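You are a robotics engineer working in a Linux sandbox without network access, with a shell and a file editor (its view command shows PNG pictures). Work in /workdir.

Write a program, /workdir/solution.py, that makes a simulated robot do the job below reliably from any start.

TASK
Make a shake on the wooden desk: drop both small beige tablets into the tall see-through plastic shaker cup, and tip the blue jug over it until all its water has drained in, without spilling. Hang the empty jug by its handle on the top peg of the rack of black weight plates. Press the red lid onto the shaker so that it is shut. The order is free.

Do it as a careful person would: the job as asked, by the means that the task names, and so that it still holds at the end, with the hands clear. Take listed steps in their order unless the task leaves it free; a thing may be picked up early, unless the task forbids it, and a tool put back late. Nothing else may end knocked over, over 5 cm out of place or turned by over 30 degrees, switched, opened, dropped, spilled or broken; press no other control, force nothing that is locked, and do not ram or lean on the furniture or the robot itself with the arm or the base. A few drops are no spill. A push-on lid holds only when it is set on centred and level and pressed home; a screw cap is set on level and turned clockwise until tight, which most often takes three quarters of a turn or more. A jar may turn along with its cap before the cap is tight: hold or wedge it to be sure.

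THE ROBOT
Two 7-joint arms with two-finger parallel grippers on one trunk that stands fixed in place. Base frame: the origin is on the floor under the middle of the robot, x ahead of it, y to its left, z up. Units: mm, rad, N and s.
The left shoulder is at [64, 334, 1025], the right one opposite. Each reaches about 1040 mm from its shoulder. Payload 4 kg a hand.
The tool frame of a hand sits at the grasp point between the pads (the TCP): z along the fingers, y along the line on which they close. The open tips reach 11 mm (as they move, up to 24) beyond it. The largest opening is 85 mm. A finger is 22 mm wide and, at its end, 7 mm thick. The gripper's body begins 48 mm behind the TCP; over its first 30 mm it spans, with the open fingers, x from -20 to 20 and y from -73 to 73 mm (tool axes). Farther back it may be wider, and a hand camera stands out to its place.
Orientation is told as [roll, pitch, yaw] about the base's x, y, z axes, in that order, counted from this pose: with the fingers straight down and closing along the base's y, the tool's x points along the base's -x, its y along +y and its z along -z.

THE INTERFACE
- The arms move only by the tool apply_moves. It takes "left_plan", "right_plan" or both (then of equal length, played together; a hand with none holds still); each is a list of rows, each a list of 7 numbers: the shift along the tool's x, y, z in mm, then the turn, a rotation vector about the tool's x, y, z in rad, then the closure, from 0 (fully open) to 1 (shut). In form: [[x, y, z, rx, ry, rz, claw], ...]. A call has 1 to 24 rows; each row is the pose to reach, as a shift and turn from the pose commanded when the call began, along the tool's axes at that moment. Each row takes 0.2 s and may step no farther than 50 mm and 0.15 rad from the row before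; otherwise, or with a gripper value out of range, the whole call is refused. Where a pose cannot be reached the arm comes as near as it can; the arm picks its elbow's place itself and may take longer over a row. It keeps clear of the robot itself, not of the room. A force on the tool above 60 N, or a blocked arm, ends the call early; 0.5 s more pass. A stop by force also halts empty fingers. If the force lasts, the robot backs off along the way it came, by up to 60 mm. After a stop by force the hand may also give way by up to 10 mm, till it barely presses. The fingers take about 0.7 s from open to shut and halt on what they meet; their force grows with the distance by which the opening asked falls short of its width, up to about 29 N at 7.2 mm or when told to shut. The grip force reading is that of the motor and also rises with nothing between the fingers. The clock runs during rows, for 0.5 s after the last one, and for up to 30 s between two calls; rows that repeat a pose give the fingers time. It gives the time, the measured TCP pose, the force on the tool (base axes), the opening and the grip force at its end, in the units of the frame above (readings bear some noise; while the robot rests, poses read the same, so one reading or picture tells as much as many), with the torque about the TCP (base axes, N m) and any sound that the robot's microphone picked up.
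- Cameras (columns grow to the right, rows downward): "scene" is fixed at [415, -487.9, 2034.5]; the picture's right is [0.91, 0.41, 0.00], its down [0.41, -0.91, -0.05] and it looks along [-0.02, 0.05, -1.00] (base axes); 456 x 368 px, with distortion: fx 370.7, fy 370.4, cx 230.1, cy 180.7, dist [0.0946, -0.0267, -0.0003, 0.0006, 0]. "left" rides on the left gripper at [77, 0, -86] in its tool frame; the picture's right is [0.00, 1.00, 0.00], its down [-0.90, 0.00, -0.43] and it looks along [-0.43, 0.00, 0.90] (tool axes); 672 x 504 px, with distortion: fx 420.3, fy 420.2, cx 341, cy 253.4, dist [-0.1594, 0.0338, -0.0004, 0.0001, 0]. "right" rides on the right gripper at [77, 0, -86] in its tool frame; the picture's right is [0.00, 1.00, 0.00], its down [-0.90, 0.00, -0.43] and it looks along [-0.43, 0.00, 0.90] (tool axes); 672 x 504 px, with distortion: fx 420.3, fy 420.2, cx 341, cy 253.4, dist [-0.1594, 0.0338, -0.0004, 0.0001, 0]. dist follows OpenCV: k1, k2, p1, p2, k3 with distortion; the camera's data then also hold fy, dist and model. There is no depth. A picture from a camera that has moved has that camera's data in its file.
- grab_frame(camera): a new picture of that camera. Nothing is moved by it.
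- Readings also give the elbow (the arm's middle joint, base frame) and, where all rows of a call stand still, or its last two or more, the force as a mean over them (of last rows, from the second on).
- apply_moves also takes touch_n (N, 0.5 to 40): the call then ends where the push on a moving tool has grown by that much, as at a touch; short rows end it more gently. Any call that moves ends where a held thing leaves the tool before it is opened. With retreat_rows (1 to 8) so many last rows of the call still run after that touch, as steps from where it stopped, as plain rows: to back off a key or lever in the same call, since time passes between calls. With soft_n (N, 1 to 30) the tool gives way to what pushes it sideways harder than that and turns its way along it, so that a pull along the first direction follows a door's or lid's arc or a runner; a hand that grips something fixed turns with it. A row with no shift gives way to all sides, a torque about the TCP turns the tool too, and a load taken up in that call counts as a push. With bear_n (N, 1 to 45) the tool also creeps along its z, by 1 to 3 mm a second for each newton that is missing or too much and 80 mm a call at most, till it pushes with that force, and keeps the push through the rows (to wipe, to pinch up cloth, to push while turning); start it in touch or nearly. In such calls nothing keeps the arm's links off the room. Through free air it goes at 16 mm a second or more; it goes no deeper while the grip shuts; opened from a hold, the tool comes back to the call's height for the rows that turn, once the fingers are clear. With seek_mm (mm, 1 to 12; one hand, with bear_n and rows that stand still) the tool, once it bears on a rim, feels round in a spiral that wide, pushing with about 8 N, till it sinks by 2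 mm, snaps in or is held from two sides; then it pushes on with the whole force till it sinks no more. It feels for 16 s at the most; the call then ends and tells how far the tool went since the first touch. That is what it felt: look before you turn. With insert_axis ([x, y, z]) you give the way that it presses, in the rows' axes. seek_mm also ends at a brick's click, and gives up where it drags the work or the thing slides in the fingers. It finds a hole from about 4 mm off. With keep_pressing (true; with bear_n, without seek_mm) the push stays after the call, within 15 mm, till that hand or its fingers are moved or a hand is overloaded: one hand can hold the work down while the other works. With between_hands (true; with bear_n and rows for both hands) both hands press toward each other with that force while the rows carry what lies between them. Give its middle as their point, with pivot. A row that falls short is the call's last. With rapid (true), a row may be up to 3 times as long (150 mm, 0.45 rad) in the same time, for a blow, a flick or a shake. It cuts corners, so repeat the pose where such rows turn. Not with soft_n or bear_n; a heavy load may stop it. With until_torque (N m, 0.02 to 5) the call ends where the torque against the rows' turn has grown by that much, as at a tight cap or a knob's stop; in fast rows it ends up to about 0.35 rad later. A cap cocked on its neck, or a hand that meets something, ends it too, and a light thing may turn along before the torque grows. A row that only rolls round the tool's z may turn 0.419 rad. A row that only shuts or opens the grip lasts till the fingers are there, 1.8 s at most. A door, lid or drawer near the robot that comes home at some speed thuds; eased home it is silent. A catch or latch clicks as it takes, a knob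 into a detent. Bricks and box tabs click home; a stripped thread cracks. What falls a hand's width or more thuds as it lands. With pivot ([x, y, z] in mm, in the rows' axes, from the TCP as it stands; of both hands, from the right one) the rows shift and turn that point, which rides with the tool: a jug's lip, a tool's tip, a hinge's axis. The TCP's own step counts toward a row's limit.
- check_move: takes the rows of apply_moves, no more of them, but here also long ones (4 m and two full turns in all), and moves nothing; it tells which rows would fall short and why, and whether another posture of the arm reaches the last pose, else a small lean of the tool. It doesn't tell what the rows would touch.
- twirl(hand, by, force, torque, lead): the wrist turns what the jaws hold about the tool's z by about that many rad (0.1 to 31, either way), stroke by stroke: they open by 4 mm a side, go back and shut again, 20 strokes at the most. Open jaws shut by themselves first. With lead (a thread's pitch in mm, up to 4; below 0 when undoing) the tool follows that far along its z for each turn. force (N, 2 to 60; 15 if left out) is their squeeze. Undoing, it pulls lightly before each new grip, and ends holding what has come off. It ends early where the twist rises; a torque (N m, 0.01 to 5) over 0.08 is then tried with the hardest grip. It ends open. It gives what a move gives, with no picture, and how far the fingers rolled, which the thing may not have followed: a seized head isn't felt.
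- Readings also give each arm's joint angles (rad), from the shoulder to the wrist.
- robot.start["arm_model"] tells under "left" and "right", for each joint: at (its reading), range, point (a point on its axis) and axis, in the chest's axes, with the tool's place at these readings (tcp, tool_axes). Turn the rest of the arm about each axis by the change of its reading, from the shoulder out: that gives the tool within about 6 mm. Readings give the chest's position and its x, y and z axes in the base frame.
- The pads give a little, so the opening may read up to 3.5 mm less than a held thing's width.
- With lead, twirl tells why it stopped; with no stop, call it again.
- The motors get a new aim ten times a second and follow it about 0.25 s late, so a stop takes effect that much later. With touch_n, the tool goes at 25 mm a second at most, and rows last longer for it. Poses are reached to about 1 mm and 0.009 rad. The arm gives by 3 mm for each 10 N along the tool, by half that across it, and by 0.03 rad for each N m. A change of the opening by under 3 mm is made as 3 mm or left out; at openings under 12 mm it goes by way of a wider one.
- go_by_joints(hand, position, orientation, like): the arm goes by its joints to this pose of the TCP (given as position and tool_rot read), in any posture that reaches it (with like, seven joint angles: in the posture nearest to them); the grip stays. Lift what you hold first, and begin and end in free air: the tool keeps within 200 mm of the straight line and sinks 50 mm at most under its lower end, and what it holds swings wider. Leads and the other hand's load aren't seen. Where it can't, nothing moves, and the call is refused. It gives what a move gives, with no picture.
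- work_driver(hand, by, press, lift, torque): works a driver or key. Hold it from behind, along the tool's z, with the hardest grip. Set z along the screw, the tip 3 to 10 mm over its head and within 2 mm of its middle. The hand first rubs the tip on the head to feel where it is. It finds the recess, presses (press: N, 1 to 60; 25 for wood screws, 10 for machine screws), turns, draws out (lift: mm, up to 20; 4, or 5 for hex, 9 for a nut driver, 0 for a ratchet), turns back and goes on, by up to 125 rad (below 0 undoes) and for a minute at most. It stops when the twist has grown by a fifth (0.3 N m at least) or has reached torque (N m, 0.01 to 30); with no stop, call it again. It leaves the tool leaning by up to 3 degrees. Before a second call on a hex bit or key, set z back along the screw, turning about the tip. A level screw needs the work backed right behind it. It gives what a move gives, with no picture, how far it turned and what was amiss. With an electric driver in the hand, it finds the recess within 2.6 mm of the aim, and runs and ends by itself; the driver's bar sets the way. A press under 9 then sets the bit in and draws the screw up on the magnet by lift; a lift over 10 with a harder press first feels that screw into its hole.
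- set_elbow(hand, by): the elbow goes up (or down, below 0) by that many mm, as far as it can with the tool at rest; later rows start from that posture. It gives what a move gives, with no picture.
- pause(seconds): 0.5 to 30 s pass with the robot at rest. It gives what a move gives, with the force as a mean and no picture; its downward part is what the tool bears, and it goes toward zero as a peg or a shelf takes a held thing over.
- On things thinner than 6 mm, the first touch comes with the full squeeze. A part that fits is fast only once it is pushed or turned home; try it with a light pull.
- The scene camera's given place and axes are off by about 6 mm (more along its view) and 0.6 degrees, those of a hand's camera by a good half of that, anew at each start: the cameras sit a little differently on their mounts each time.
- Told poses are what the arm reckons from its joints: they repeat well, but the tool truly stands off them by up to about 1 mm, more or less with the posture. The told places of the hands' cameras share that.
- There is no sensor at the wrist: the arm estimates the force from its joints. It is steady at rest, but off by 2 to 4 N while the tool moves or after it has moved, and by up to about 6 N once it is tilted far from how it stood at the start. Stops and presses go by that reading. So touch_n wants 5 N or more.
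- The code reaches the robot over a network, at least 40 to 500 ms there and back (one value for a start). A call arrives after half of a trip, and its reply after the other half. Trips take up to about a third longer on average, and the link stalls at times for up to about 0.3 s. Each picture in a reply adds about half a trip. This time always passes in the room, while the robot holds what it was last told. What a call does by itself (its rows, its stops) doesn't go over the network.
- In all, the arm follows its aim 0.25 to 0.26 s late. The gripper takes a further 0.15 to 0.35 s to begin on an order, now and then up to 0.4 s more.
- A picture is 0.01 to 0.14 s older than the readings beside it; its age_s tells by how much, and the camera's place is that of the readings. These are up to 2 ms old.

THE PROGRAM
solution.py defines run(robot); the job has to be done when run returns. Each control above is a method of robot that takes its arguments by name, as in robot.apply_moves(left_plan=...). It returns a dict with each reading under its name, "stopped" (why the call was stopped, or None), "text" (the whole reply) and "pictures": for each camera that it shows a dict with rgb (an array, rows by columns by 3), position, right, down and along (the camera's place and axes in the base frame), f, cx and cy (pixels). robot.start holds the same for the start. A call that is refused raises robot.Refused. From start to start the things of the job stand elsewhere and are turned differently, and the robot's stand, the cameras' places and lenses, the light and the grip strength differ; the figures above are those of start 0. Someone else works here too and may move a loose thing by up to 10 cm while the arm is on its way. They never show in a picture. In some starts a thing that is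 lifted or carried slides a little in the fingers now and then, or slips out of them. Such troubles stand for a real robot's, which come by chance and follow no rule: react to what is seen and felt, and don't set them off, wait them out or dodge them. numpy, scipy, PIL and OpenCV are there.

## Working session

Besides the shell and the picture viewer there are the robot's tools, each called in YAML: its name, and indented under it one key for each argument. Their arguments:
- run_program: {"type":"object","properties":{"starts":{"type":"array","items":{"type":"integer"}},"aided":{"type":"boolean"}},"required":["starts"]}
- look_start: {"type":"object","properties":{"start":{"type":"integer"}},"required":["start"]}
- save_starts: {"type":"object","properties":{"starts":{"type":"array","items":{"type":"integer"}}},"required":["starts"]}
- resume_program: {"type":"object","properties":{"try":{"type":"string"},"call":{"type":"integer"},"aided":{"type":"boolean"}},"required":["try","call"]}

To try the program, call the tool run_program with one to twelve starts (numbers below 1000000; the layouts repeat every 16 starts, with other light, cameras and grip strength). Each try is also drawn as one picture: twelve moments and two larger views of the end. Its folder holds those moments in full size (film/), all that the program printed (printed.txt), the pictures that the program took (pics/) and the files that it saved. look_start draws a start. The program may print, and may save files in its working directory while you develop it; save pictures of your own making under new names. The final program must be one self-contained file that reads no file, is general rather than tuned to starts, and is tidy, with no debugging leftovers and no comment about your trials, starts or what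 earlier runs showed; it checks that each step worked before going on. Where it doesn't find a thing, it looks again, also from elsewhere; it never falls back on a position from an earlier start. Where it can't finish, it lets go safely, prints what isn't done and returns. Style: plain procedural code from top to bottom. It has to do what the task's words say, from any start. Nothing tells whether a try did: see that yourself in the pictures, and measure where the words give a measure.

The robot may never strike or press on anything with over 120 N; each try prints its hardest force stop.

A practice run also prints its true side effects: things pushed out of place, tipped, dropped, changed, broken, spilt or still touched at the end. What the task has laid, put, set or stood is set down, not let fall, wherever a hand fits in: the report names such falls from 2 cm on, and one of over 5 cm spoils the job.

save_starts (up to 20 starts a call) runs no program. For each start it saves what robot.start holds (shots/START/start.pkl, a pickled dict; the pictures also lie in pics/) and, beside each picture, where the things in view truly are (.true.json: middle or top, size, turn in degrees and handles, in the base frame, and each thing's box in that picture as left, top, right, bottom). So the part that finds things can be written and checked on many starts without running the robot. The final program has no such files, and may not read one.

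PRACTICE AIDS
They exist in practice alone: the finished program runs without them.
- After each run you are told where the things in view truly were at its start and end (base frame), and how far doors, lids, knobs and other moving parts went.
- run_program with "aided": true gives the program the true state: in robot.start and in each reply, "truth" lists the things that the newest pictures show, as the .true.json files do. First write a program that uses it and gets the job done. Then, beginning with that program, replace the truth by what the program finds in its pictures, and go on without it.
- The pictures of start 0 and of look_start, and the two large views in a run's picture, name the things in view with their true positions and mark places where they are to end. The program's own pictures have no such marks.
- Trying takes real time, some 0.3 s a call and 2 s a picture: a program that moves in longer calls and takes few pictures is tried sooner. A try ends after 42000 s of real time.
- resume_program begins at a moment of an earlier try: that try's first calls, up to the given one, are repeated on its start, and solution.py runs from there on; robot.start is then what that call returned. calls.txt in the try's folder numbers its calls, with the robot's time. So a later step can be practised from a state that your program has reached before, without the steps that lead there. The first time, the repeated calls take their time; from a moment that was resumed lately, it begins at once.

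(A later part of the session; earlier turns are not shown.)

run_program:
  starts: [2,13]
  aided: true

```text
start 2: the program ran to its end; ended at 325 s after 162 calls; force stops 0; side effects: none; picture: runs/014_start2/film.png
truly, at the start (base frame, mm): whey tablet middle [351.0, -668.0, 788.0], turned 46.0 degrees; shaker top [241.0, -709.0, 788.0], turned 167.0 degrees; whey tablet middle [625.0, -737.0, 788.0], turned -77.0 degrees; milk jug middle [427.0, -682.0, 830.0], turned -95.0 degrees; shaker cup middle [241.0, -709.0, 855.0], turned 167.0 degrees; plate tree top peg top [585.0, -120.0, 1132.0], turned -90.0 degrees; weight plate middle [627.0, -120.0, 1117.0], turned -90.0 degrees; weight plate middle [653.0, -120.0, 1117.0], turned -90.0 degrees; weight plate middle [618.0, -120.0, 897.0], turned -90.0 degrees; weight plate middle [650.0, -120.0, 897.0], turned -90.0 degrees
truly, at the end (base frame, mm): whey tablet middle [236.0, -705.0, 796.0], turned -93.0 degrees; milk jug middle [552.0, -120.0, 1081.0], turned 90.0 degrees; shaker cup middle [238.0, -707.0, 855.0], turned 168.0 degrees; plate tree top peg top [585.0, -120.0, 1132.0], turned -90.0 degrees; shaker lid middle [238.0, -707.0, 947.0], turned 0.0 degrees
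truly, parts that move: spray booth lamp switch slides from 0 (shut) to 16 (open) mm: 0 at the start, 0 to 0 on the way, 0 at the end; spray booth fan switch slides from 0 (shut) to 16 (open) mm: 0 at the start, 0 to 0 on the way, 0 at the end; coin counter zero button slides from 0 (shut) to 2 (open) mm: -0 at the start, -0 to -0 on the way, -0 at the end
71.1  218.7] op32.1/33.9 F[-0.2 -0.7  1.5] slack0.82  
#143 look right 0.86 [ 0.6 -1.8  1.8] ('lid', [240.0, -711.0, 976.0], 15.0, 0)
    grip change [0.1 0.  0.3] [-0.1 -0.2 -0. ] tilt 0.4 [0.86]
#144 283.7 apply r rows6  desk[-536.1  -71.1  198.6] op32.1/33.8 F[ 0.4 -0.3  2.5] slack0.81  
#145 287.2 apply r rows22 touch desk[-535.8  -71.6  191.4] op32.1/33.3 F[-0.3 -1.3  4.4] slack0.81 stopped in row 14 (right hand): the force on the tool changed by as much as was asked; the commanded pose now  
#146 290.2 apply r rows12 bear desk[-535.4  -72.9  187.4] op32.1/33.8 F[-2.3  3.9 44.7] slack0.81  
#147 292.8 apply r rows10 bear desk[-535.7  -71.4  190.4] op32.1/34.3 F[ 0.8 -1.2  3.6] slack0.81  
#148 296.2 apply r rows14  desk[-536.6  -71.1  250.6] op32.1/33.9 F[ 0.  -0.2  0.1] slack0.73  
  -- press_lid ['right'] t=296
#149 look right 0.86 [ 0.6 -1.8  1.8] ('lid', [239.0, -710.0, 1009.0], 15.0, 2)
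    grip change [ 0.2 -0.1 -1.5] [ 0.2 -0.1 -0. ] tilt 1.0 [0.87]
#150 298.8 apply r rows8  desk[-573.3 -108.4  267.5] op32.1/34.0 F[0.2 0.9 1. ] slack0.65  
  brought the shaker cost 0.1 0
#151 look right 0.86 [ 0.6 -1.8  1.8] ('lid', [202.0, -747.0, 1026.0], 0.0, 2)
    seen: cup [-536.3  -71. ] err[-1.5 -1.4] moved0.1   scores [1.31]
#152 look right 0.86 [ 0.6 -1.8  1.8] ('lid', [202.0, -747.0, 1026.0], 0.0, 2)
    grip change [-0.2 -0.1 -0.2] [-0.1  0.5 -0. ] tilt 1.4 [0.88]
#153 302.7 apply r rows13  desk[-536.5  -70.6  219. ] op32.1/33.8 F[-0.3 -0.3  1.4] slack0.83  
#154 look right 0.86 [ 0.6 -1.8  1.8] ('lid', [239.0, -710.0, 977.0], 0.0, 2)
    grip change [0.  0.2 0.1] [ 0.2 -0.  -0. ] tilt 1.0 [0.73]
#155 304.7 apply r rows6  desk[-537.4  -70.2  198.6] op32.1/34.0 F[-0.2 -0.9  3.4] slack0.85  
#156 308.6 apply r rows22 touch desk[-536.8  -70.1  190.4] op32.1/33.8 F[ 0.3 -0.2  3.7] slack0.83 stopped in row 16 (right hand): the force on the tool changed by as much as was asked; the commanded pose now  
#157 311.6 apply r rows12 bear desk[-534.7  -70.9  188.4] op32.1/33.7 F[-1.   6.9 45.4] slack0.83  heard: snap
#158 314.2 apply r rows10 bear desk[-536.6  -70.1  188.7] op32.1/33.3 F[1.1 0.4 1.5] slack0.83  
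#159 315.6 apply r rows2  desk[-536.9  -69.9  188.4] op52.4/0.0 F[0.8 0.4 0.9] slack0.84  
#160 318.3 apply r rows10  desk[-537.1  -70.3  258.6] op52.4/0.0 F[ 0.8 -0.6  1. ] slack0.71  
#161 look right 0.86 [ 0.6 -1.8  1.8] 
      fit lid 0.87 [-1.8  3.   1.7] [0. 0. 0.]
END ['hang', 'lid', 'pour', 'tablet 1', 'tablet 2'] t=325 calls 162 pics 52 cpu 28

start 13: the program ran to its end; ended at 647 s after 309 calls; force stops 0; side effects: none; picture: runs/014_start13/film.png
truly, at the start (base frame, mm): whey tablet middle [695.0, -175.0, 788.0], turned 155.0 degrees; shaker top [659.0, -289.0, 788.0], turned -22.0 degrees; whey tablet middle [983.0, 35.0, 788.0], turned 80.0 degrees; milk jug middle [825.0, -150.0, 830.0], turned -6.0 degrees; shaker cup middle [659.0, -289.0, 855.0], turned -22.0 degrees; plate tree top peg top [463.0, 364.0, 1132.0], turned -45.0 degrees; weight plate middle [493.0, 394.0, 1117.0], turned -45.0 degrees; weight plate middle [511.0, 412.0, 1117.0], turned -45.0 degrees; weight plate middle [487.0, 387.0, 897.0], turned -45.0 degrees
truly, at the end (base frame, mm): whey tablet middle [662.0, -296.0, 812.0], turned 167.0 degrees; shaker top [658.0, -288.0, 788.0], turned -22.0 degrees; whey tablet middle [657.0, -288.0, 796.0], turned 45.0 degrees; milk jug middle [441.0, 341.0, 1081.0], turned 126.0 degrees; shaker cup middle [658.0, -288.0, 855.0], turned -22.0 degrees; plate tree top peg top [463.0, 364.0, 1132.0], turned -45.0 degrees; weight plate middle [493.0, 394.0, 1117.0], turned -45.0 degrees; weight plate middle [511.0, 412.0, 1117.0], turned -45.0 degrees; weight plate middle [487.0, 387.0, 897.0], turned -45.0 degrees; primer can middle [290.0, -644.0, 851.0], turned 45.0 degrees; weight plate middle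 [509.0, 410.0, 897.0], turned -45.0 degrees; brush glass middle [403.0, -516.0, 822.0], turned 45.0 degrees
truly, parts that move: spray booth lamp switch slides from 0 (shut) to 16 (open) mm: 0 at the start, 0 to 0 on the way, 0 at the end; spray booth fan switch slides from 0 (shut) to 16 (open) mm: 0 at the start, 0 to 0 on the way, 0 at the end; coin counter zero button slides from 0 (shut) to 2 (open) mm: -0 at the start, -0 to -0 on the way, -0 at the end
_shaker [] t=578
  -- take ['lid'] t=578
  begin right 300/0 cost 2.1
#282 look right 0.64 [ 0.4 -2.   1.8] 
    seen: lid [-555.8 -222.4] err[1.4 1.2] moved0.9   scores [0.46, 0.8]
#283 589.7 apply r rows4  desk[-555.6 -222.5  123.1] op52.5/0.0 F[ 0.1 -1.   1.4] slack0.38  
#284 592.7 apply r rows10 touch desk[-555.9 -222.3   73.5] op52.5/0.0 F[ 1.6 -0.4 -0.5] slack0.48  
#285 look right 0.64 [ 0.4 -2.   1.8] 
      fit lid 0.80 [-0.6  0.1  1.3] [ 0.   0.  -0.4]
#286 595.6 apply r rows8 touch desk[-556.  -222.7   38.7] op52.5/0.2 F[ 1.5 -0.1 -1. ] slack0.54  
#287 look right 0.64 [ 0.4 -2.   1.8] 
      fit lid 0.78 [-1.   0.3  1.6] [0.  0.  0.4]
#288 597.7 apply r rows2  desk[-555.8 -222.6   39.1] op31.5/41.9 F[ 1.4  0.  -1.3] slack0.53  
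#289 600.4 apply r rows9  desk[-555.4 -221.8  119.5] op31.5/41.4 F[1.8 1.1 0.8] slack0.39  
  -- press_lid ['right'] t=600
#290 look right 0.64 [ 0.4 -2.   1.8] ('lid', [728.0, -416.0, 876.0], 45.0, 0)
    grip change [ 1.1  0.1 -0.9] [-0.5 -0.7 -0. ] tilt 0.8 [0.82]
  brought the shaker cost 0.4 10
#294 look right 0.64 [ 0.4 -2.   1.8] ('lid', [621.0, -250.0, 1015.0], -169.0, 2)
    seen: cup [-517.4  -80.3] err[-2.7  1. ] moved2.9   scores [1.33]
#295 look right 0.64 [ 0.4 -2.   1.8] ('lid', [621.0, -250.0, 1015.0], -169.0, 2)
    grip change [-0.3 -0.1  8.3] [-0.2  1.9  0.1] tilt 2.3 [0.39, 0.81, 0.87, 0.82, 0.82, 0.08]
#296 616.3 apply r rows12  desk[-517.7  -79.6  225.6] op31.1/42.3 F[ 0.6 -0.4 -0.8] slack0.43  
#297 look right 0.64 [ 0.4 -2.   1.8] ('lid', [656.0, -288.0, 974.0], -169.0, 1)
    grip change [ 0.1 -0.   0.2] [-0.  -0.3  0. ] tilt 0.3 [0.82]
#298 618.6 apply r rows6  desk[-517.3  -79.5  205.9] op31.1/41.8 F[ 0.5 -0.1 -0.7] slack0.48  
#299 622.0 apply r rows21 touch desk[-517.4  -79.3  201. ] op31.1/41.9 F[ 0.8 -0.4  0.5] slack0.49 stopped in row 13 (right hand): the force on the tool changed by as much as was asked; the commanded pose now  
#300 625.1 apply r rows12 bear desk[-515.6  -81.3  189.2] op31.5/41.8 F[-3.2 -2.5 39.3] slack0.54  heard: snap
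#301 627.9 apply r rows10 bear desk[-516.6  -80.5  189.3] op31.1/41.5 F[1.5 0.6 2. ] slack0.53  
#302 629.4 apply r rows2  desk[-517.1  -79.8  187.1] op52.1/0.1 F[ 0.7  1.1 -0.3] slack0.52  
#303 632.5 apply r rows11  desk[-516.5  -80.9  257.3] op52.1/0.0 F[ 0.8  0.5 -0.7] slack0.33  
#304 look right 0.64 [ 0.4 -2.   1.8] 
      fit lid 0.85 [-0.1  0.2  3.3] [ 0.  0. -0.]
END ['hang', 'lid', 'pour', 'tablet 1', 'tablet 2'] t=647 calls 309 pics 95 cpu 58
```

```bash
cd /workdir; cut -c1-230 runs/014_start2/printed.txt | head -210
```

```text
===== survey [] t=0
  begin left 0/180 cost 1.3
#4 look left 0.74 [-1.5 -2.3 -1.2] 
      fit plates 0.64 [3.  5.3 0. ] [0. 0. 0.]
  begin right 0/180 cost 1.3
#9 look right 0.76 [ 0.8 -1.8  1.9] 
  begin right 0/180 cost 0.3
#12 look right 0.76 [ 0.8 -1.8  1.9] 
      fit plates 0.64 [0.1 0.2 0. ] [0. 0. 0.]
    seen: jug [-348.7  -24.7] err[-1.3 -0.9  0.4] moved-1.0 | tablet 1 [-152.7  -96. ] err[-2.   0.9] moved-1.0 | tablet 2 [-429.8  -29.6] err[-4.9 -1.2] moved-1.0   scores [0.57, 0.84, 0.0]
    seen: cup [-535.   -67.6] err[-0.2  2. ] moved-1.0 | jug [-349.1  -23.3] err[-1.7  0.5  0.6] moved1.4 | tablet 1 [-154.3  -94.7] err[-3.6  2.2] moved2.1 | tablet 2 [-426.8  -28.3] err[-2.   0.1] moved3.3   scores [1.24, 0.75, 
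  begin right 0/180 cost 0.4
#14 look right 0.76 [ 0.8 -1.8  1.9] 
    seen: jug [-348.8  -23.5] err[-1.3  0.3  0.7] moved0.4 | lid [-555.7 -221.3] err[-0.2 -0.7] moved-1.0 | tablet 2 [-426.4  -28.2] err[-1.6  0.2] moved0.4   scores [0.58, 0.85, 0.83]
===== drop_tablet ['tablet 1'] t=41
  -- take ['tablet 1'] t=41
  begin right 180/15 cost 1.7
#17 look right 0.77 [ 0.7 -1.8  1.9] 
    seen: tablet 1 [-151.5  -96.2] err[-0.8  0.8] moved3.1   scores [0.34, 0.0, 0.0]
#18 48.7 apply r rows4  desk[-176.6  -96.5  108.6] op50.4/0.1 F[-0.5 -0.3  2. ] slack1.02  
#19 51.6 apply r rows10 touch desk[-163.4  -95.9   60.5] op50.4/0.1 F[-0.7 -0.3  2.8] slack1.03  
#20 look right 0.77 [ 0.7 -1.8  1.9] 
      fit tablet 0.50 [ 1.  -1.1 -0.7] [ 0.  0. -0.]
#21 54.1 apply r rows8 touch desk[-154.4  -95.1   26.8] op50.4/0.1 F[-1.3 -1.4  1.8] slack1.02  
#22 look right 0.77 [ 0.7 -1.8  1.9] 
      fit tablet 0.52 [ 1.2 -0.6 -1.3] [0. 0. 0.]
#23 55.7 apply r rows2  desk[-153.8  -96.    27.2] op28.8/4.2 F[-1.2 -0.8  2.5] slack1.03  
#24 58.1 apply r rows9  desk[-176.9  -96.5  109.1] op28.8/4.1 F[ 0.3 -0.2 -0.2] slack1.03  
#25 63.6 apply r rows23  desk[-533.3  -68.1  238.1] op28.8/4.0 F[ 1.8 -1.2  1.2] slack0.79  
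  brought the shaker cost 1.5 166
#26 look right 0.77 [ 0.7 -1.8  1.9] 
    seen: cup [-534.2  -70.7] err[ 0.6 -1.1] moved3.2 | lid [-555.3 -221.2] err[ 0.2 -0.6] moved0.4 | tablet 2 [-426.6  -29. ] err[-1.8 -0.6] moved0.8   scores [1.06, 0.0, 0.91]
#27 67.1 apply r rows8 touch desk[-532.6  -71.4  192.3] op28.8/4.1 F[1.3 1.  1.2] slack0.85  
#28 68.7 apply r rows2  desk[-532.9  -71.2  193.1] op50.4/0.2 F[1.3 0.2 1.3] slack0.84  
#29 70.5 apply r rows6  desk[-532.4  -71.1  238.5] op50.4/0.1 F[-0.6 -1.3  1.1] slack0.80  
#30 look right 0.77 [ 0.7 -1.8  1.9] 
    seen: cup [-534.2  -70.7] err[ 0.6 -1.1] moved0.0 | lid [-555.4 -221.1] err[ 0.1 -0.5] moved0.1 | tablet 2 [-426.7  -29.1] err[-1.8 -0.7] moved0.1   scores [0.97, 0.0, 0.88]
===== drop_tablet ['tablet 2'] t=70
  -- take ['tablet 2'] t=70
  begin right 330/0 cost 4.0
#35 82.3 apply r rows2  desk[-426.7  -28.9  110. ] op85.3/0.1 F[1.2 0.6 2.6] slack0.49  
#36 look right 0.78 [ 0.7 -1.8  1.9] 
    seen: jug [-348.2  -23.5] err[-0.8  0.3  0.6] moved0.6 | tablet 2 [-426.2  -27.8] err[-1.4  0.6] moved1.3   scores [0.0, 0.75, 0.0]
#37 85.4 apply r rows4  desk[-425.8  -28.4  110.6] op50.4/0.0 F[1.2 0.5 2.5] slack0.49  
#38 88.3 apply r rows10 touch desk[-426.5  -27.4   60.3] op50.4/0.0 F[0.6 0.2 2.2] slack0.54  
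#39 look right 0.78 [ 0.7 -1.8  1.9] 
      fit tablet 0.52 [ 0.8  0.7 -0.3] [ 0.  0. -0.]
#40 90.8 apply r rows8 touch desk[-426.3  -27.6   26. ] op50.4/0.0 F[ 1.  -0.6  2.3] slack0.57  
#41 look right 0.78 [ 0.7 -1.8  1.9] 
      fit tablet 0.38 [-0.1 -0.2 -0.5] [0. 0. 0.]
#42 92.7 apply r rows2  desk[-426.3  -27.7   26.2] op28.8/4.0 F[ 0.8 -0.4  2.4] slack0.57  
#43 95.1 apply r rows9  desk[-426.6  -27.5  110.7] op28.8/4.8 F[-0.5 -0.3  2.3] slack0.49  
#44 98.6 apply r rows13  desk[-534.6  -71.1  236.6] op28.8/3.5 F[-0.1  1.7  0.2] slack0.39  
  brought the shaker cost 1.6 316
#45 look right 0.78 [ 0.7 -1.8  1.9] 
    seen: cup [-536.1  -67.9] err[-1.3  1.7] moved3.4 | jug [-348.6  -22.7] err[-1.2  1.1  0.4] moved0.8 | lid [-554.9 -219.9] err[0.6 0.7] moved1.3   scores [1.16, 0.77, 0.81]
#46 102.0 apply r rows8 touch desk[-535.9  -68.   191.4] op28.8/4.1 F[-0.8  0.6  2. ] slack0.44  
#47 103.5 apply r rows2  desk[-535.8  -67.9  191.3] op50.4/0.1 F[-0.9  0.6  2. ] slack0.44  heard: thud
#48 105.3 apply r rows6  desk[-536.4  -67.6  236.5] op50.4/0.0 F[-1.   0.5 -0.5] slack0.40  
#49 look right 0.78 [ 0.7 -1.8  1.9] 
    seen: cup [-536.   -68.9] err[-1.3  0.7] moved1.0 | jug [-348.4  -22.9] err[-1.6  1.  -1.4] moved0.2 | lid [-555.  -220.3] err[0.5 0.3] moved0.4   scores [1.07, 0.84, 0.85]
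===== pour [] t=105
  -- take ['jug'] t=105
  begin right 0/15 cost 1.7
#54 117.1 apply r rows2  desk[-351.2  -45.5  169.2] op85.3/0.1 F[0.2 0.4 0.4] slack0.62  
#55 look right 0.86 [ 0.6 -1.8  2. ] 
    seen: jug [-348.  -24.] err[-0.5 -0.2  0.7] moved1.2   scores [0.42, 0.88, 0.0]
#56 119.3 apply r rows4  desk[-349.2  -47.   168.8] op85.3/0.0 F[-1.6  0.4  1.6] slack0.61  
#57 122.3 apply r rows10 touch desk[-348.7  -34.1  120.3] op85.3/0.1 F[0.3 0.1 2.3] slack0.64  
#58 look right 0.86 [ 0.6 -1.8  1.8] 
      fit jug 0.77 [ 0.5 -0.2 -0. ] [0. 0. 0.]
#59 125.0 apply r rows8 touch desk[-348.3  -24.8   86.1] op85.3/0.1 F[-0.2 -0.2  2. ] slack0.64  
#60 look right 0.86 [ 0.6 -1.8  1.8] 
      fit jug 0.75 [ 0.  -0.2  0.1] [ 0.   0.  -0.1]
#61 127.4 apply r rows2  desk[-347.6  -24.9   86.9] op62.4/33.5 F[-0.3 -0.4  2. ] slack0.64  
#62 129.4 apply r rows7  desk[-348.1  -24.1  106.7] op62.4/33.9 F[ 1.1 -0.8 -2.7] slack0.65  
#63 look right 0.86 [ 0.6 -1.8  1.8] ('jug', [426.0, -682.0, 850.0], -95.0, 0)
    grip change [-0.5 -0.2  0.5] [-0.2  0.8 -0.1] tilt 0.9 [0.92]
#64 133.8 apply r rows18  desk[-414.3  -53.8  249. ] op62.4/33.9 F[-0.9  0.1 -2.4] slack0.49  
#65 138.0 apply r rows18  desk[-609.3 -142.3  248.9] op62.4/33.4 F[ 1.6  1.3 -0.9] slack0.50  
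#66 look right 0.86 [ 0.6 -1.8  1.8] ('jug', [153.0, -794.0, 992.0], -135.0, 1)
    seen: cup [-535.2  -71. ] err[-0.5 -1.4] moved2.2 | lid [-554.9 -220.9] err[ 0.6 -0.3] moved0.6   scores [1.23, 0.92]
  -- tip ['right'] t=138
#67 look right 0.86 [ 0.6 -1.8  1.8] ('jug', [154.0, -794.0, 992.0], -135.0, 1)
    grip change [ 0.1 -0.  -0. ] [-0.1 -0.1 -0. ] tilt 0.2 [0.79]
    seen: cup [-535.3  -71. ] err[-0.5 -1.4] moved0.1 | lid [-555. -221.] err[ 0.5 -0.4] moved0.1   scores [1.2, 0.8]
#68 141.4 apply r rows9  desk[-586.1 -122.1  241.3] op62.4/33.7 F[ 0.4 -0.9 -1.8] slack0.71  
#69 look right 0.86 [ 0.6 -1.8  1.8] ('jug', [171.0, -779.0, 989.0], -135.0, 13)
    grip change [-0.  0.  0.] [0. 0. 0.] tilt 11.9 [0.81]
    seen: cup [-535.4  -69.8] err[-0.6 -0.2] moved1.2 | lid [-555.  -220.9] err[ 0.5 -0.3] moved0.1   scores [1.17, 0.83]
#70 144.6 apply r rows10  desk[-573.8 -108.7  229.3] op62.4/33.5 F[ 0.4  0.2 -1. ] slack0.89  
#71 look right 0.86 [ 0.6 -1.8  1.8] ('jug', [179.0, -771.0, 984.0], -135.0, 26)
    grip change [-0.3 -0.   0.5] [0.1 0.2 0. ] tilt 24.9 [0.88]
    seen: cup [-535.4  -69.8] err[-0.6 -0.2] moved0.0 | lid [-555.5 -220.7] err[ 0.  -0.1] moved0.5   scores [0.97, 0.94]
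#72 147.7 apply r rows10  desk[-570.1 -104.3  225.2] op62.4/33.8 F[ 0.4 -1.4 -1.6] slack0.79  
#73 look right 0.86 [ 0.6 -1.8  1.8] ('jug', [179.0, -770.0, 988.0], -135.0, 39)
    grip change [ 0.2 -0.1 -0.1] [-0.1 -0.3 -0. ] tilt 38.1 [0.64]
#74 150.3 apply r rows9  desk[-567.7 -103.   215.4] op62.4/33.8 F[ 1.7 -0.9 -2.5] slack0.70  
#75 look right 0.86 [ 0.6 -1.8  1.8] ('jug', [180.0, -770.0, 985.0], -135.0, 50)
    grip change [ 0.2  0.  -0.2] [-0. -0. -0.] tilt 49.1 [0.71]
#76 153.0 apply r rows9  desk[-565.5  -99.6  206.7] op62.4/33.7 F[ 3.4 -0.3 -1.4] slack0.62  
#77 look right 0.86 [ 0.6 -1.8  1.8] ('jug', [181.0, -768.0, 984.0], -136.0, 61)
    grip change [-0.5  0.1  0.3] [0.5 0.1 0.1] tilt 60.0 [0.64]
#78 156.0 apply r rows11  desk[-559.4  -94.1  203. ] op62.4/33.4 F[ 4.1  0.4 -1.7] slack0.57  
#79 look right 0.86 [ 0.6 -1.8  1.8] ('jug', [188.0, -762.0, 991.0], -136.0, 75)
    grip change [-0.2 -0.   0.1] [ 0.3 -0.4  0.1] tilt 75.4 [0.51, 0.54, 0.55, 0.45, 0.1, 0.66]
#80 159.7 apply r rows13  desk[-548.2  -83.2  203.7] op62.4/33.3 F[ 4.  -0.1 -2.5] slack0.56  
#81 look right 0.86 [ 0.6 -1.8  1.8] ('jug', [203.0, -748.0, 1005.0], 47.0, 95)
    grip change [ 0.   0.  -0.3] [-0.8  1.1 -0.2] tilt 93.9 [0.81]
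#82 163.0 apply r rows12  desk[-539.9  -74.5  203.1] op62.4/33.5 F[ 5.8  2.2 -2.3] slack0.61  
#83 look right 0.86 [ 0.6 -1.8  1.8] ('jug', [216.0, -733.0, 1013.0], 46.0, 111)
    grip change [ 0.3  0.  -0. ] [ 0.4 -0.8  0.1] tilt 111.0 [0.6, 0.63, 0.62, 0.62, 0.57, 0.6]
#84 165.9 apply r rows9  desk[-532.9  -67.6  202.8] op62.4/33.6 F[ 5.6  3.1 -2.8] slack0.53  
#86 look right 0.86 [ 0.6 -1.8  1.8] ('jug', [227.0, -722.0, 1018.0], 45.0, 122)
    grip change [-0.3  0.   0.2] [ 0.5 -0.1  0.1] tilt 122.0 [0.66]
#87 173.6 apply r rows19  desk[-564.4  -98.8  216.6] op62.4/33.1 F[ 3.3  0.3 -0.8] slack0.62  
#88 178.0 apply r rows19  desk[-608.  -142.3  259.2] op62.4/33.2 F[ 0.1  1.2 -0.8] slack0.48  
#89 look right 0.86 [ 0.6 -1.8  1.8] ('jug', [155.0, -795.0, 1003.0], -135.0, 1)
    grip change [ 0.3  0.  -0.4] [-0.6  0.7 -0.1] tilt 0.9 [0.85]
  brought set the jug down cost 1.5 159
  -- set_down ['right'] t=195
#94 196.4 apply r rows4  desk[-320.   -55.3  122.2] op62.4/33.2 F[ 0.1 -0.4 -0.3] slack0.81  
#95 look right 0.86 [ 0.6 -1.8  1.8] ('jug', [459.0, -677.0, 866.0], 80.0, 1)
    grip change [0.  0.1 0.1] [ 0. -0.  0.] tilt 0.0 [0.9]
#96 198.3 apply r rows5  desk[-320.2  -55.   107.7] op62.4/32.9 F[2.1 0.8 0.3] slack0.83  
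#97 look right 0.86 [ 0.6 -1.8  1.8] ('jug', [459.0, -677.0, 851.0], 80.0, 1)
    grip change [-0.1  0.   0.1] [0. 0. 0.] tilt 0.0 [0.82]
#98 200.5 apply r rows7 touch desk[-319.7  -55.3   93.9] op62.4/33.3 F[ 0.7  0.6 -0.7] slack0.86  
#99 203.3 apply r rows15 touch desk[-319.6  -54.7   87.2] op62.4/33.4 F[-0.7  1.  -0.2] slack0.88 stopped in row 11 (right hand): the force on the tool changed by as much as was asked; the commanded pose now  
#100 204.9 apply r rows2  desk[-319.5  -54.7   87.3] op85.3/0.0 F[-0.8  0.9  1.9] slack0.88  
#101 207.9 apply r rows12  desk[-316.   -34.7  169.7] op85.3/0.1 F[ 0.8 -0.1 -1.7] slack0.73  
#102 look right 0.86 [ 0.6 -1.8  1.8] 
    seen: jug [-319.2  -54.4] err[-0.2  1.   1.2] moved1.0   scores [0.67, 0.78, 0.0]
===== hang [] t=208
  -- take ['jug'] t=208
  begin right 160/15 cost 1.3
#104 look right 0.86 [ 0.6 -1.8  1.8] 
    seen: jug [-319.5  -54.6] err[-0.4  0.8  0.5] moved0.4   scores [0.0, 0.79, 0.0]
#105 219.8 apply r rows4  desk[-331.3  -73.6  169. ] op85.3/0.1 F[0.4 0.3 0.9] slack0.50  
#106 222.8 apply r rows10 touch desk[-324.5  -63.1  120.7] op85.3/0.0 F[ 0.5 -0.7  2.3] slack0.60  
#107 look right 0.86 [ 0.6 -1.8  1.8] 
      fit jug 0.84 [-0.1 -0.1 -0.5] [0.  0.  0.1]
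#108 225.5 apply r rows8 touch desk[-319.7  -55.    86.6] op85.3/0.0 F[-0.7  0.8  1.8] slack0.61  
#109 look right 0.86 [ 0.6 -1.8  1.8] 
      fit jug 0.73 [-0.1  0.1 -0.2] [0.  0.  0.2]
#110 228.1 apply r rows2  desk[-319.7  -55.4   86.9] op62.0/33.9 F[-0.9  1.1  2.3] slack0.61  
#111 230.1 apply r rows7  desk[-319.8  -54.9  107.3] op62.0/33.3 F[ 0.7  0.7 -2.1] slack0.64  
#112 look right 0.86 [ 0.6 -1.8  1.8] ('jug', [460.0, -676.0, 850.0], 79.0, 0)
    grip change [-0.3 -0.1  0.6] [ 0.3  0.7 -0. ] tilt 0.7 [0.74]
#113 232.2 apply r rows6  desk[-319.4  -54.9  147.8] op62.0/32.8 F[-1.1 -0.6 -2.6] slack0.56  
  brought the peg cost 0.5 27
  -- thread ['right'] t=239
#118 look right 0.86 [ 0.6 -1.8  1.8] ('jug', [462.0, -122.0, 1085.0], 89.0, 63)
    grip change [ 0.3 -0.2  0. ] [ 0.  -0.3 -0.1] tilt 63.9 [0.77]
      fit peg 0.90 [1.1 1.5 0. ] [0. 0. 0.]
#119 240.9 apply r rows6  desk[-293.6  478.   304.6] op62.0/33.2 F[-1.1  0.6 -1.5] slack0.62  
#120 look right 0.86 [ 0.6 -1.8  1.8] ('jug', [483.0, -120.0, 1085.0], 90.0, 64)
    grip change [-0.1 -0.   0. ] [-0.  0.  0.] tilt 64.2 [0.78]
      fit peg 0.68 [0.9 0.5 0.3] [0. 0. 0.]
#121 242.8 apply r rows5  desk[-282.   479.   304.8] op62.0/34.0 F[-0.8  0.9 -2.1] slack0.63  
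#122 247.0 apply r rows18 touch desk[-225.4  478.3  304.7] op62.0/33.5 F[-0.2 -0.4 -1.1] slack0.63  
#123 249.9 apply r rows23 touch desk[-225.2  478.8  299.7] op62.0/33.6 F[-0.2  0.6  2.5] slack0.63 stopped in row 11 (right hand): the force on the tool changed by as much as was asked; the commanded pose now  
#124 251.4 apply r rows2  desk[-225.2  478.8  299.8] op85.3/0.1 F[-0.1  0.1  1.6] slack0.64  
#125 254.8 apply r rows14  desk[-233.6  395.9  318. ] op85.3/0.0 F[ 0.8  2.3 -0.1] slack0.46  
#126 look right 0.86 [ 0.6 -1.8  1.8] 
      fit jug 0.66 [-0.9  0.   0.5] [0.5 0.7 0. ]
===== close_shaker [] t=255
  -- take ['lid'] t=255
  begin right 225/0 cost 2.2
#130 look right 0.86 [ 0.6 -1.8  1.8] 
    seen: lid [-555.6 -220.7] err[-0.1 -0.1] moved0.1   scores [0.58, 0.72]
#131 264.4 apply r rows4  desk[-555.1 -221.   124.1] op52.4/0.0 F[ 0.4 -0.3  2. ] slack0.85  
#132 267.4 apply r rows10 touch desk[-555.9 -220.8   73.9] op52.4/0.1 F[-0.1  1.   1.8] slack0.84  
#133 look right 0.86 [ 0.6 -1.8  1.8] 
      fit lid 0.88 [-0.2  0.1  0.8] [0.  0.  0.1]
#134 269.9 apply r rows8 touch desk[-555.1 -220.8   38.6] op52.4/0.1 F[-0.3 -1.2  3.3] slack0.83  
#135 look right 0.86 [ 0.6 -1.8  1.8] 
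      fit lid 0.77 [-0.2  0.3  1. ] [0.  0.  0.7]
#136 271.7 apply r rows2  desk[-555.2 -220.8   38.9] op32.1/33.8 F[-0.2 -1.3  3.5] slack0.83  
#137 274.3 apply r rows9  desk[-555.6 -220.9  119.3] op32.1/33.8 F[0.6 0.3 0.2] slack0.86  
  -- press_lid ['right'] t=274
#138 look right 0.86 [ 0.6 -1.8  1.8] ('lid', [220.0, -860.0, 876.0], 0.0, 0)
    grip change [ 0.1 -0.1  0. ] [-0.2 -0.4 -0. ] tilt 0.5 [0.86]
#139 278.1 apply r rows14  desk[-560.8 -114.6  268.7] op32.1/34.1 F[ 2.5 -1.1  1.6] slack0.65  
  brought the shaker cost 0.5 1
#140 look right 0.86 [ 0.6 -1.8  1.8] ('lid', [215.0, -754.0, 1026.0], 15.0, 0)
    seen: cup [-536.2  -71.1] err[-1.5 -1.5] moved1.5   scores [1.34]
#141 look right 0.86 [ 0.6 -1.8  1.8] ('lid', [215.0, -754.0, 1026.0], 15.0, 0)
    grip change [-0.1 -0.  -0.2] [ 0.   0.3 -0. ] tilt 0.3 [0.83]
#142 281.7 apply r rows12  desk[-536.   -71.1  218.7] op32.1/33.9 F[-0.2 -0.7  1.5] slack0.82  
#143 look right 0.86 [ 0.6 -1.8  1.8] ('lid', [240.0, -711.0, 976.0], 15.0, 0)
    grip change [0.1 0.  0.3] [-0.1 -0.2 -0. ] tilt 0.4 [0.86]
#144 283.7 apply r rows6  desk[-536.1  -71.1  198.6] op32.1/33.8 F[ 0.4 -0.3  2.5] slack0.81  
#145 287.2 apply r rows22 touch desk[-535.8  -71.6  191.4] op32.1/33.3 F[-0.3 -1.3  4.4] slack0.81 stopped in row 14 (right hand): the force on the tool changed by as much as was asked; the commanded pose now  
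#146 290.2 apply r rows12 bear desk[-535.4  -72.9  187.4] op32.1/33.8 F[-2.3  3.9 44.7] slack0.81  
#147 292.8 apply r rows10 bear desk[-535.7  -71.4  190.4] op32.1/34.3 F[ 0.8 -1.2  3.6] slack0.81  
#148 296.2 apply r rows14  desk[-536.6  -71.1  250.6] op32.1/33.9 F[ 0.  -0.2  0.1] slack0.73  
  -- press_lid ['right'] t=296
#149 look right 0.86 [ 0.6 -1.8  1.8] ('lid', [239.0, -710.0, 1009.0], 15.0, 2)
    grip change [ 0.2 -0.1 -1.5] [ 0.2 -0.1 -0. ] tilt 1.0 [0.87]
#150 298.8 apply r rows8  desk[-573.3 -108.4  267.5] op32.1/34.0 F[0.2 0.9 1. ] slack0.65  
  brought the shaker cost 0.1 0
#151 look right 0.86 [ 0.6 -1.8  1.8] ('lid', [202.0, -747.0, 1026.0], 0.0, 2)
    seen: cup [-536.3  -71. ] err[-1.5 -1.4] moved0.1   scores [1.31]
#152 look right 0.86 [ 0.6 -1.8  1.8] ('lid', [202.0, -747.0, 1026.0], 0.0, 2)
    grip change [-0.2 -0.1 -0.2] [-0.1  0.5 -0. ] tilt 1.4 [0.88]
#153 302.7 apply r rows13  desk[-536.5  -70.6  219. ] op32.1/33.8 F[-0.3 -0.3  1.4] slack0.83  
#154 look right 0.86 [ 0.6 -1.8  1.8] ('lid', [239.0, -710.0, 977.0], 0.0, 2)
    grip change [0.  0.2 0.1] [ 0.2 -0.  -0. ] tilt 1.0 [0.73]
#155 304.7 apply r rows6  desk[-537.4  -70.2  198.6] op32.1/34.0 F[-0.2 -0.9  3.4] slack0.85  
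```

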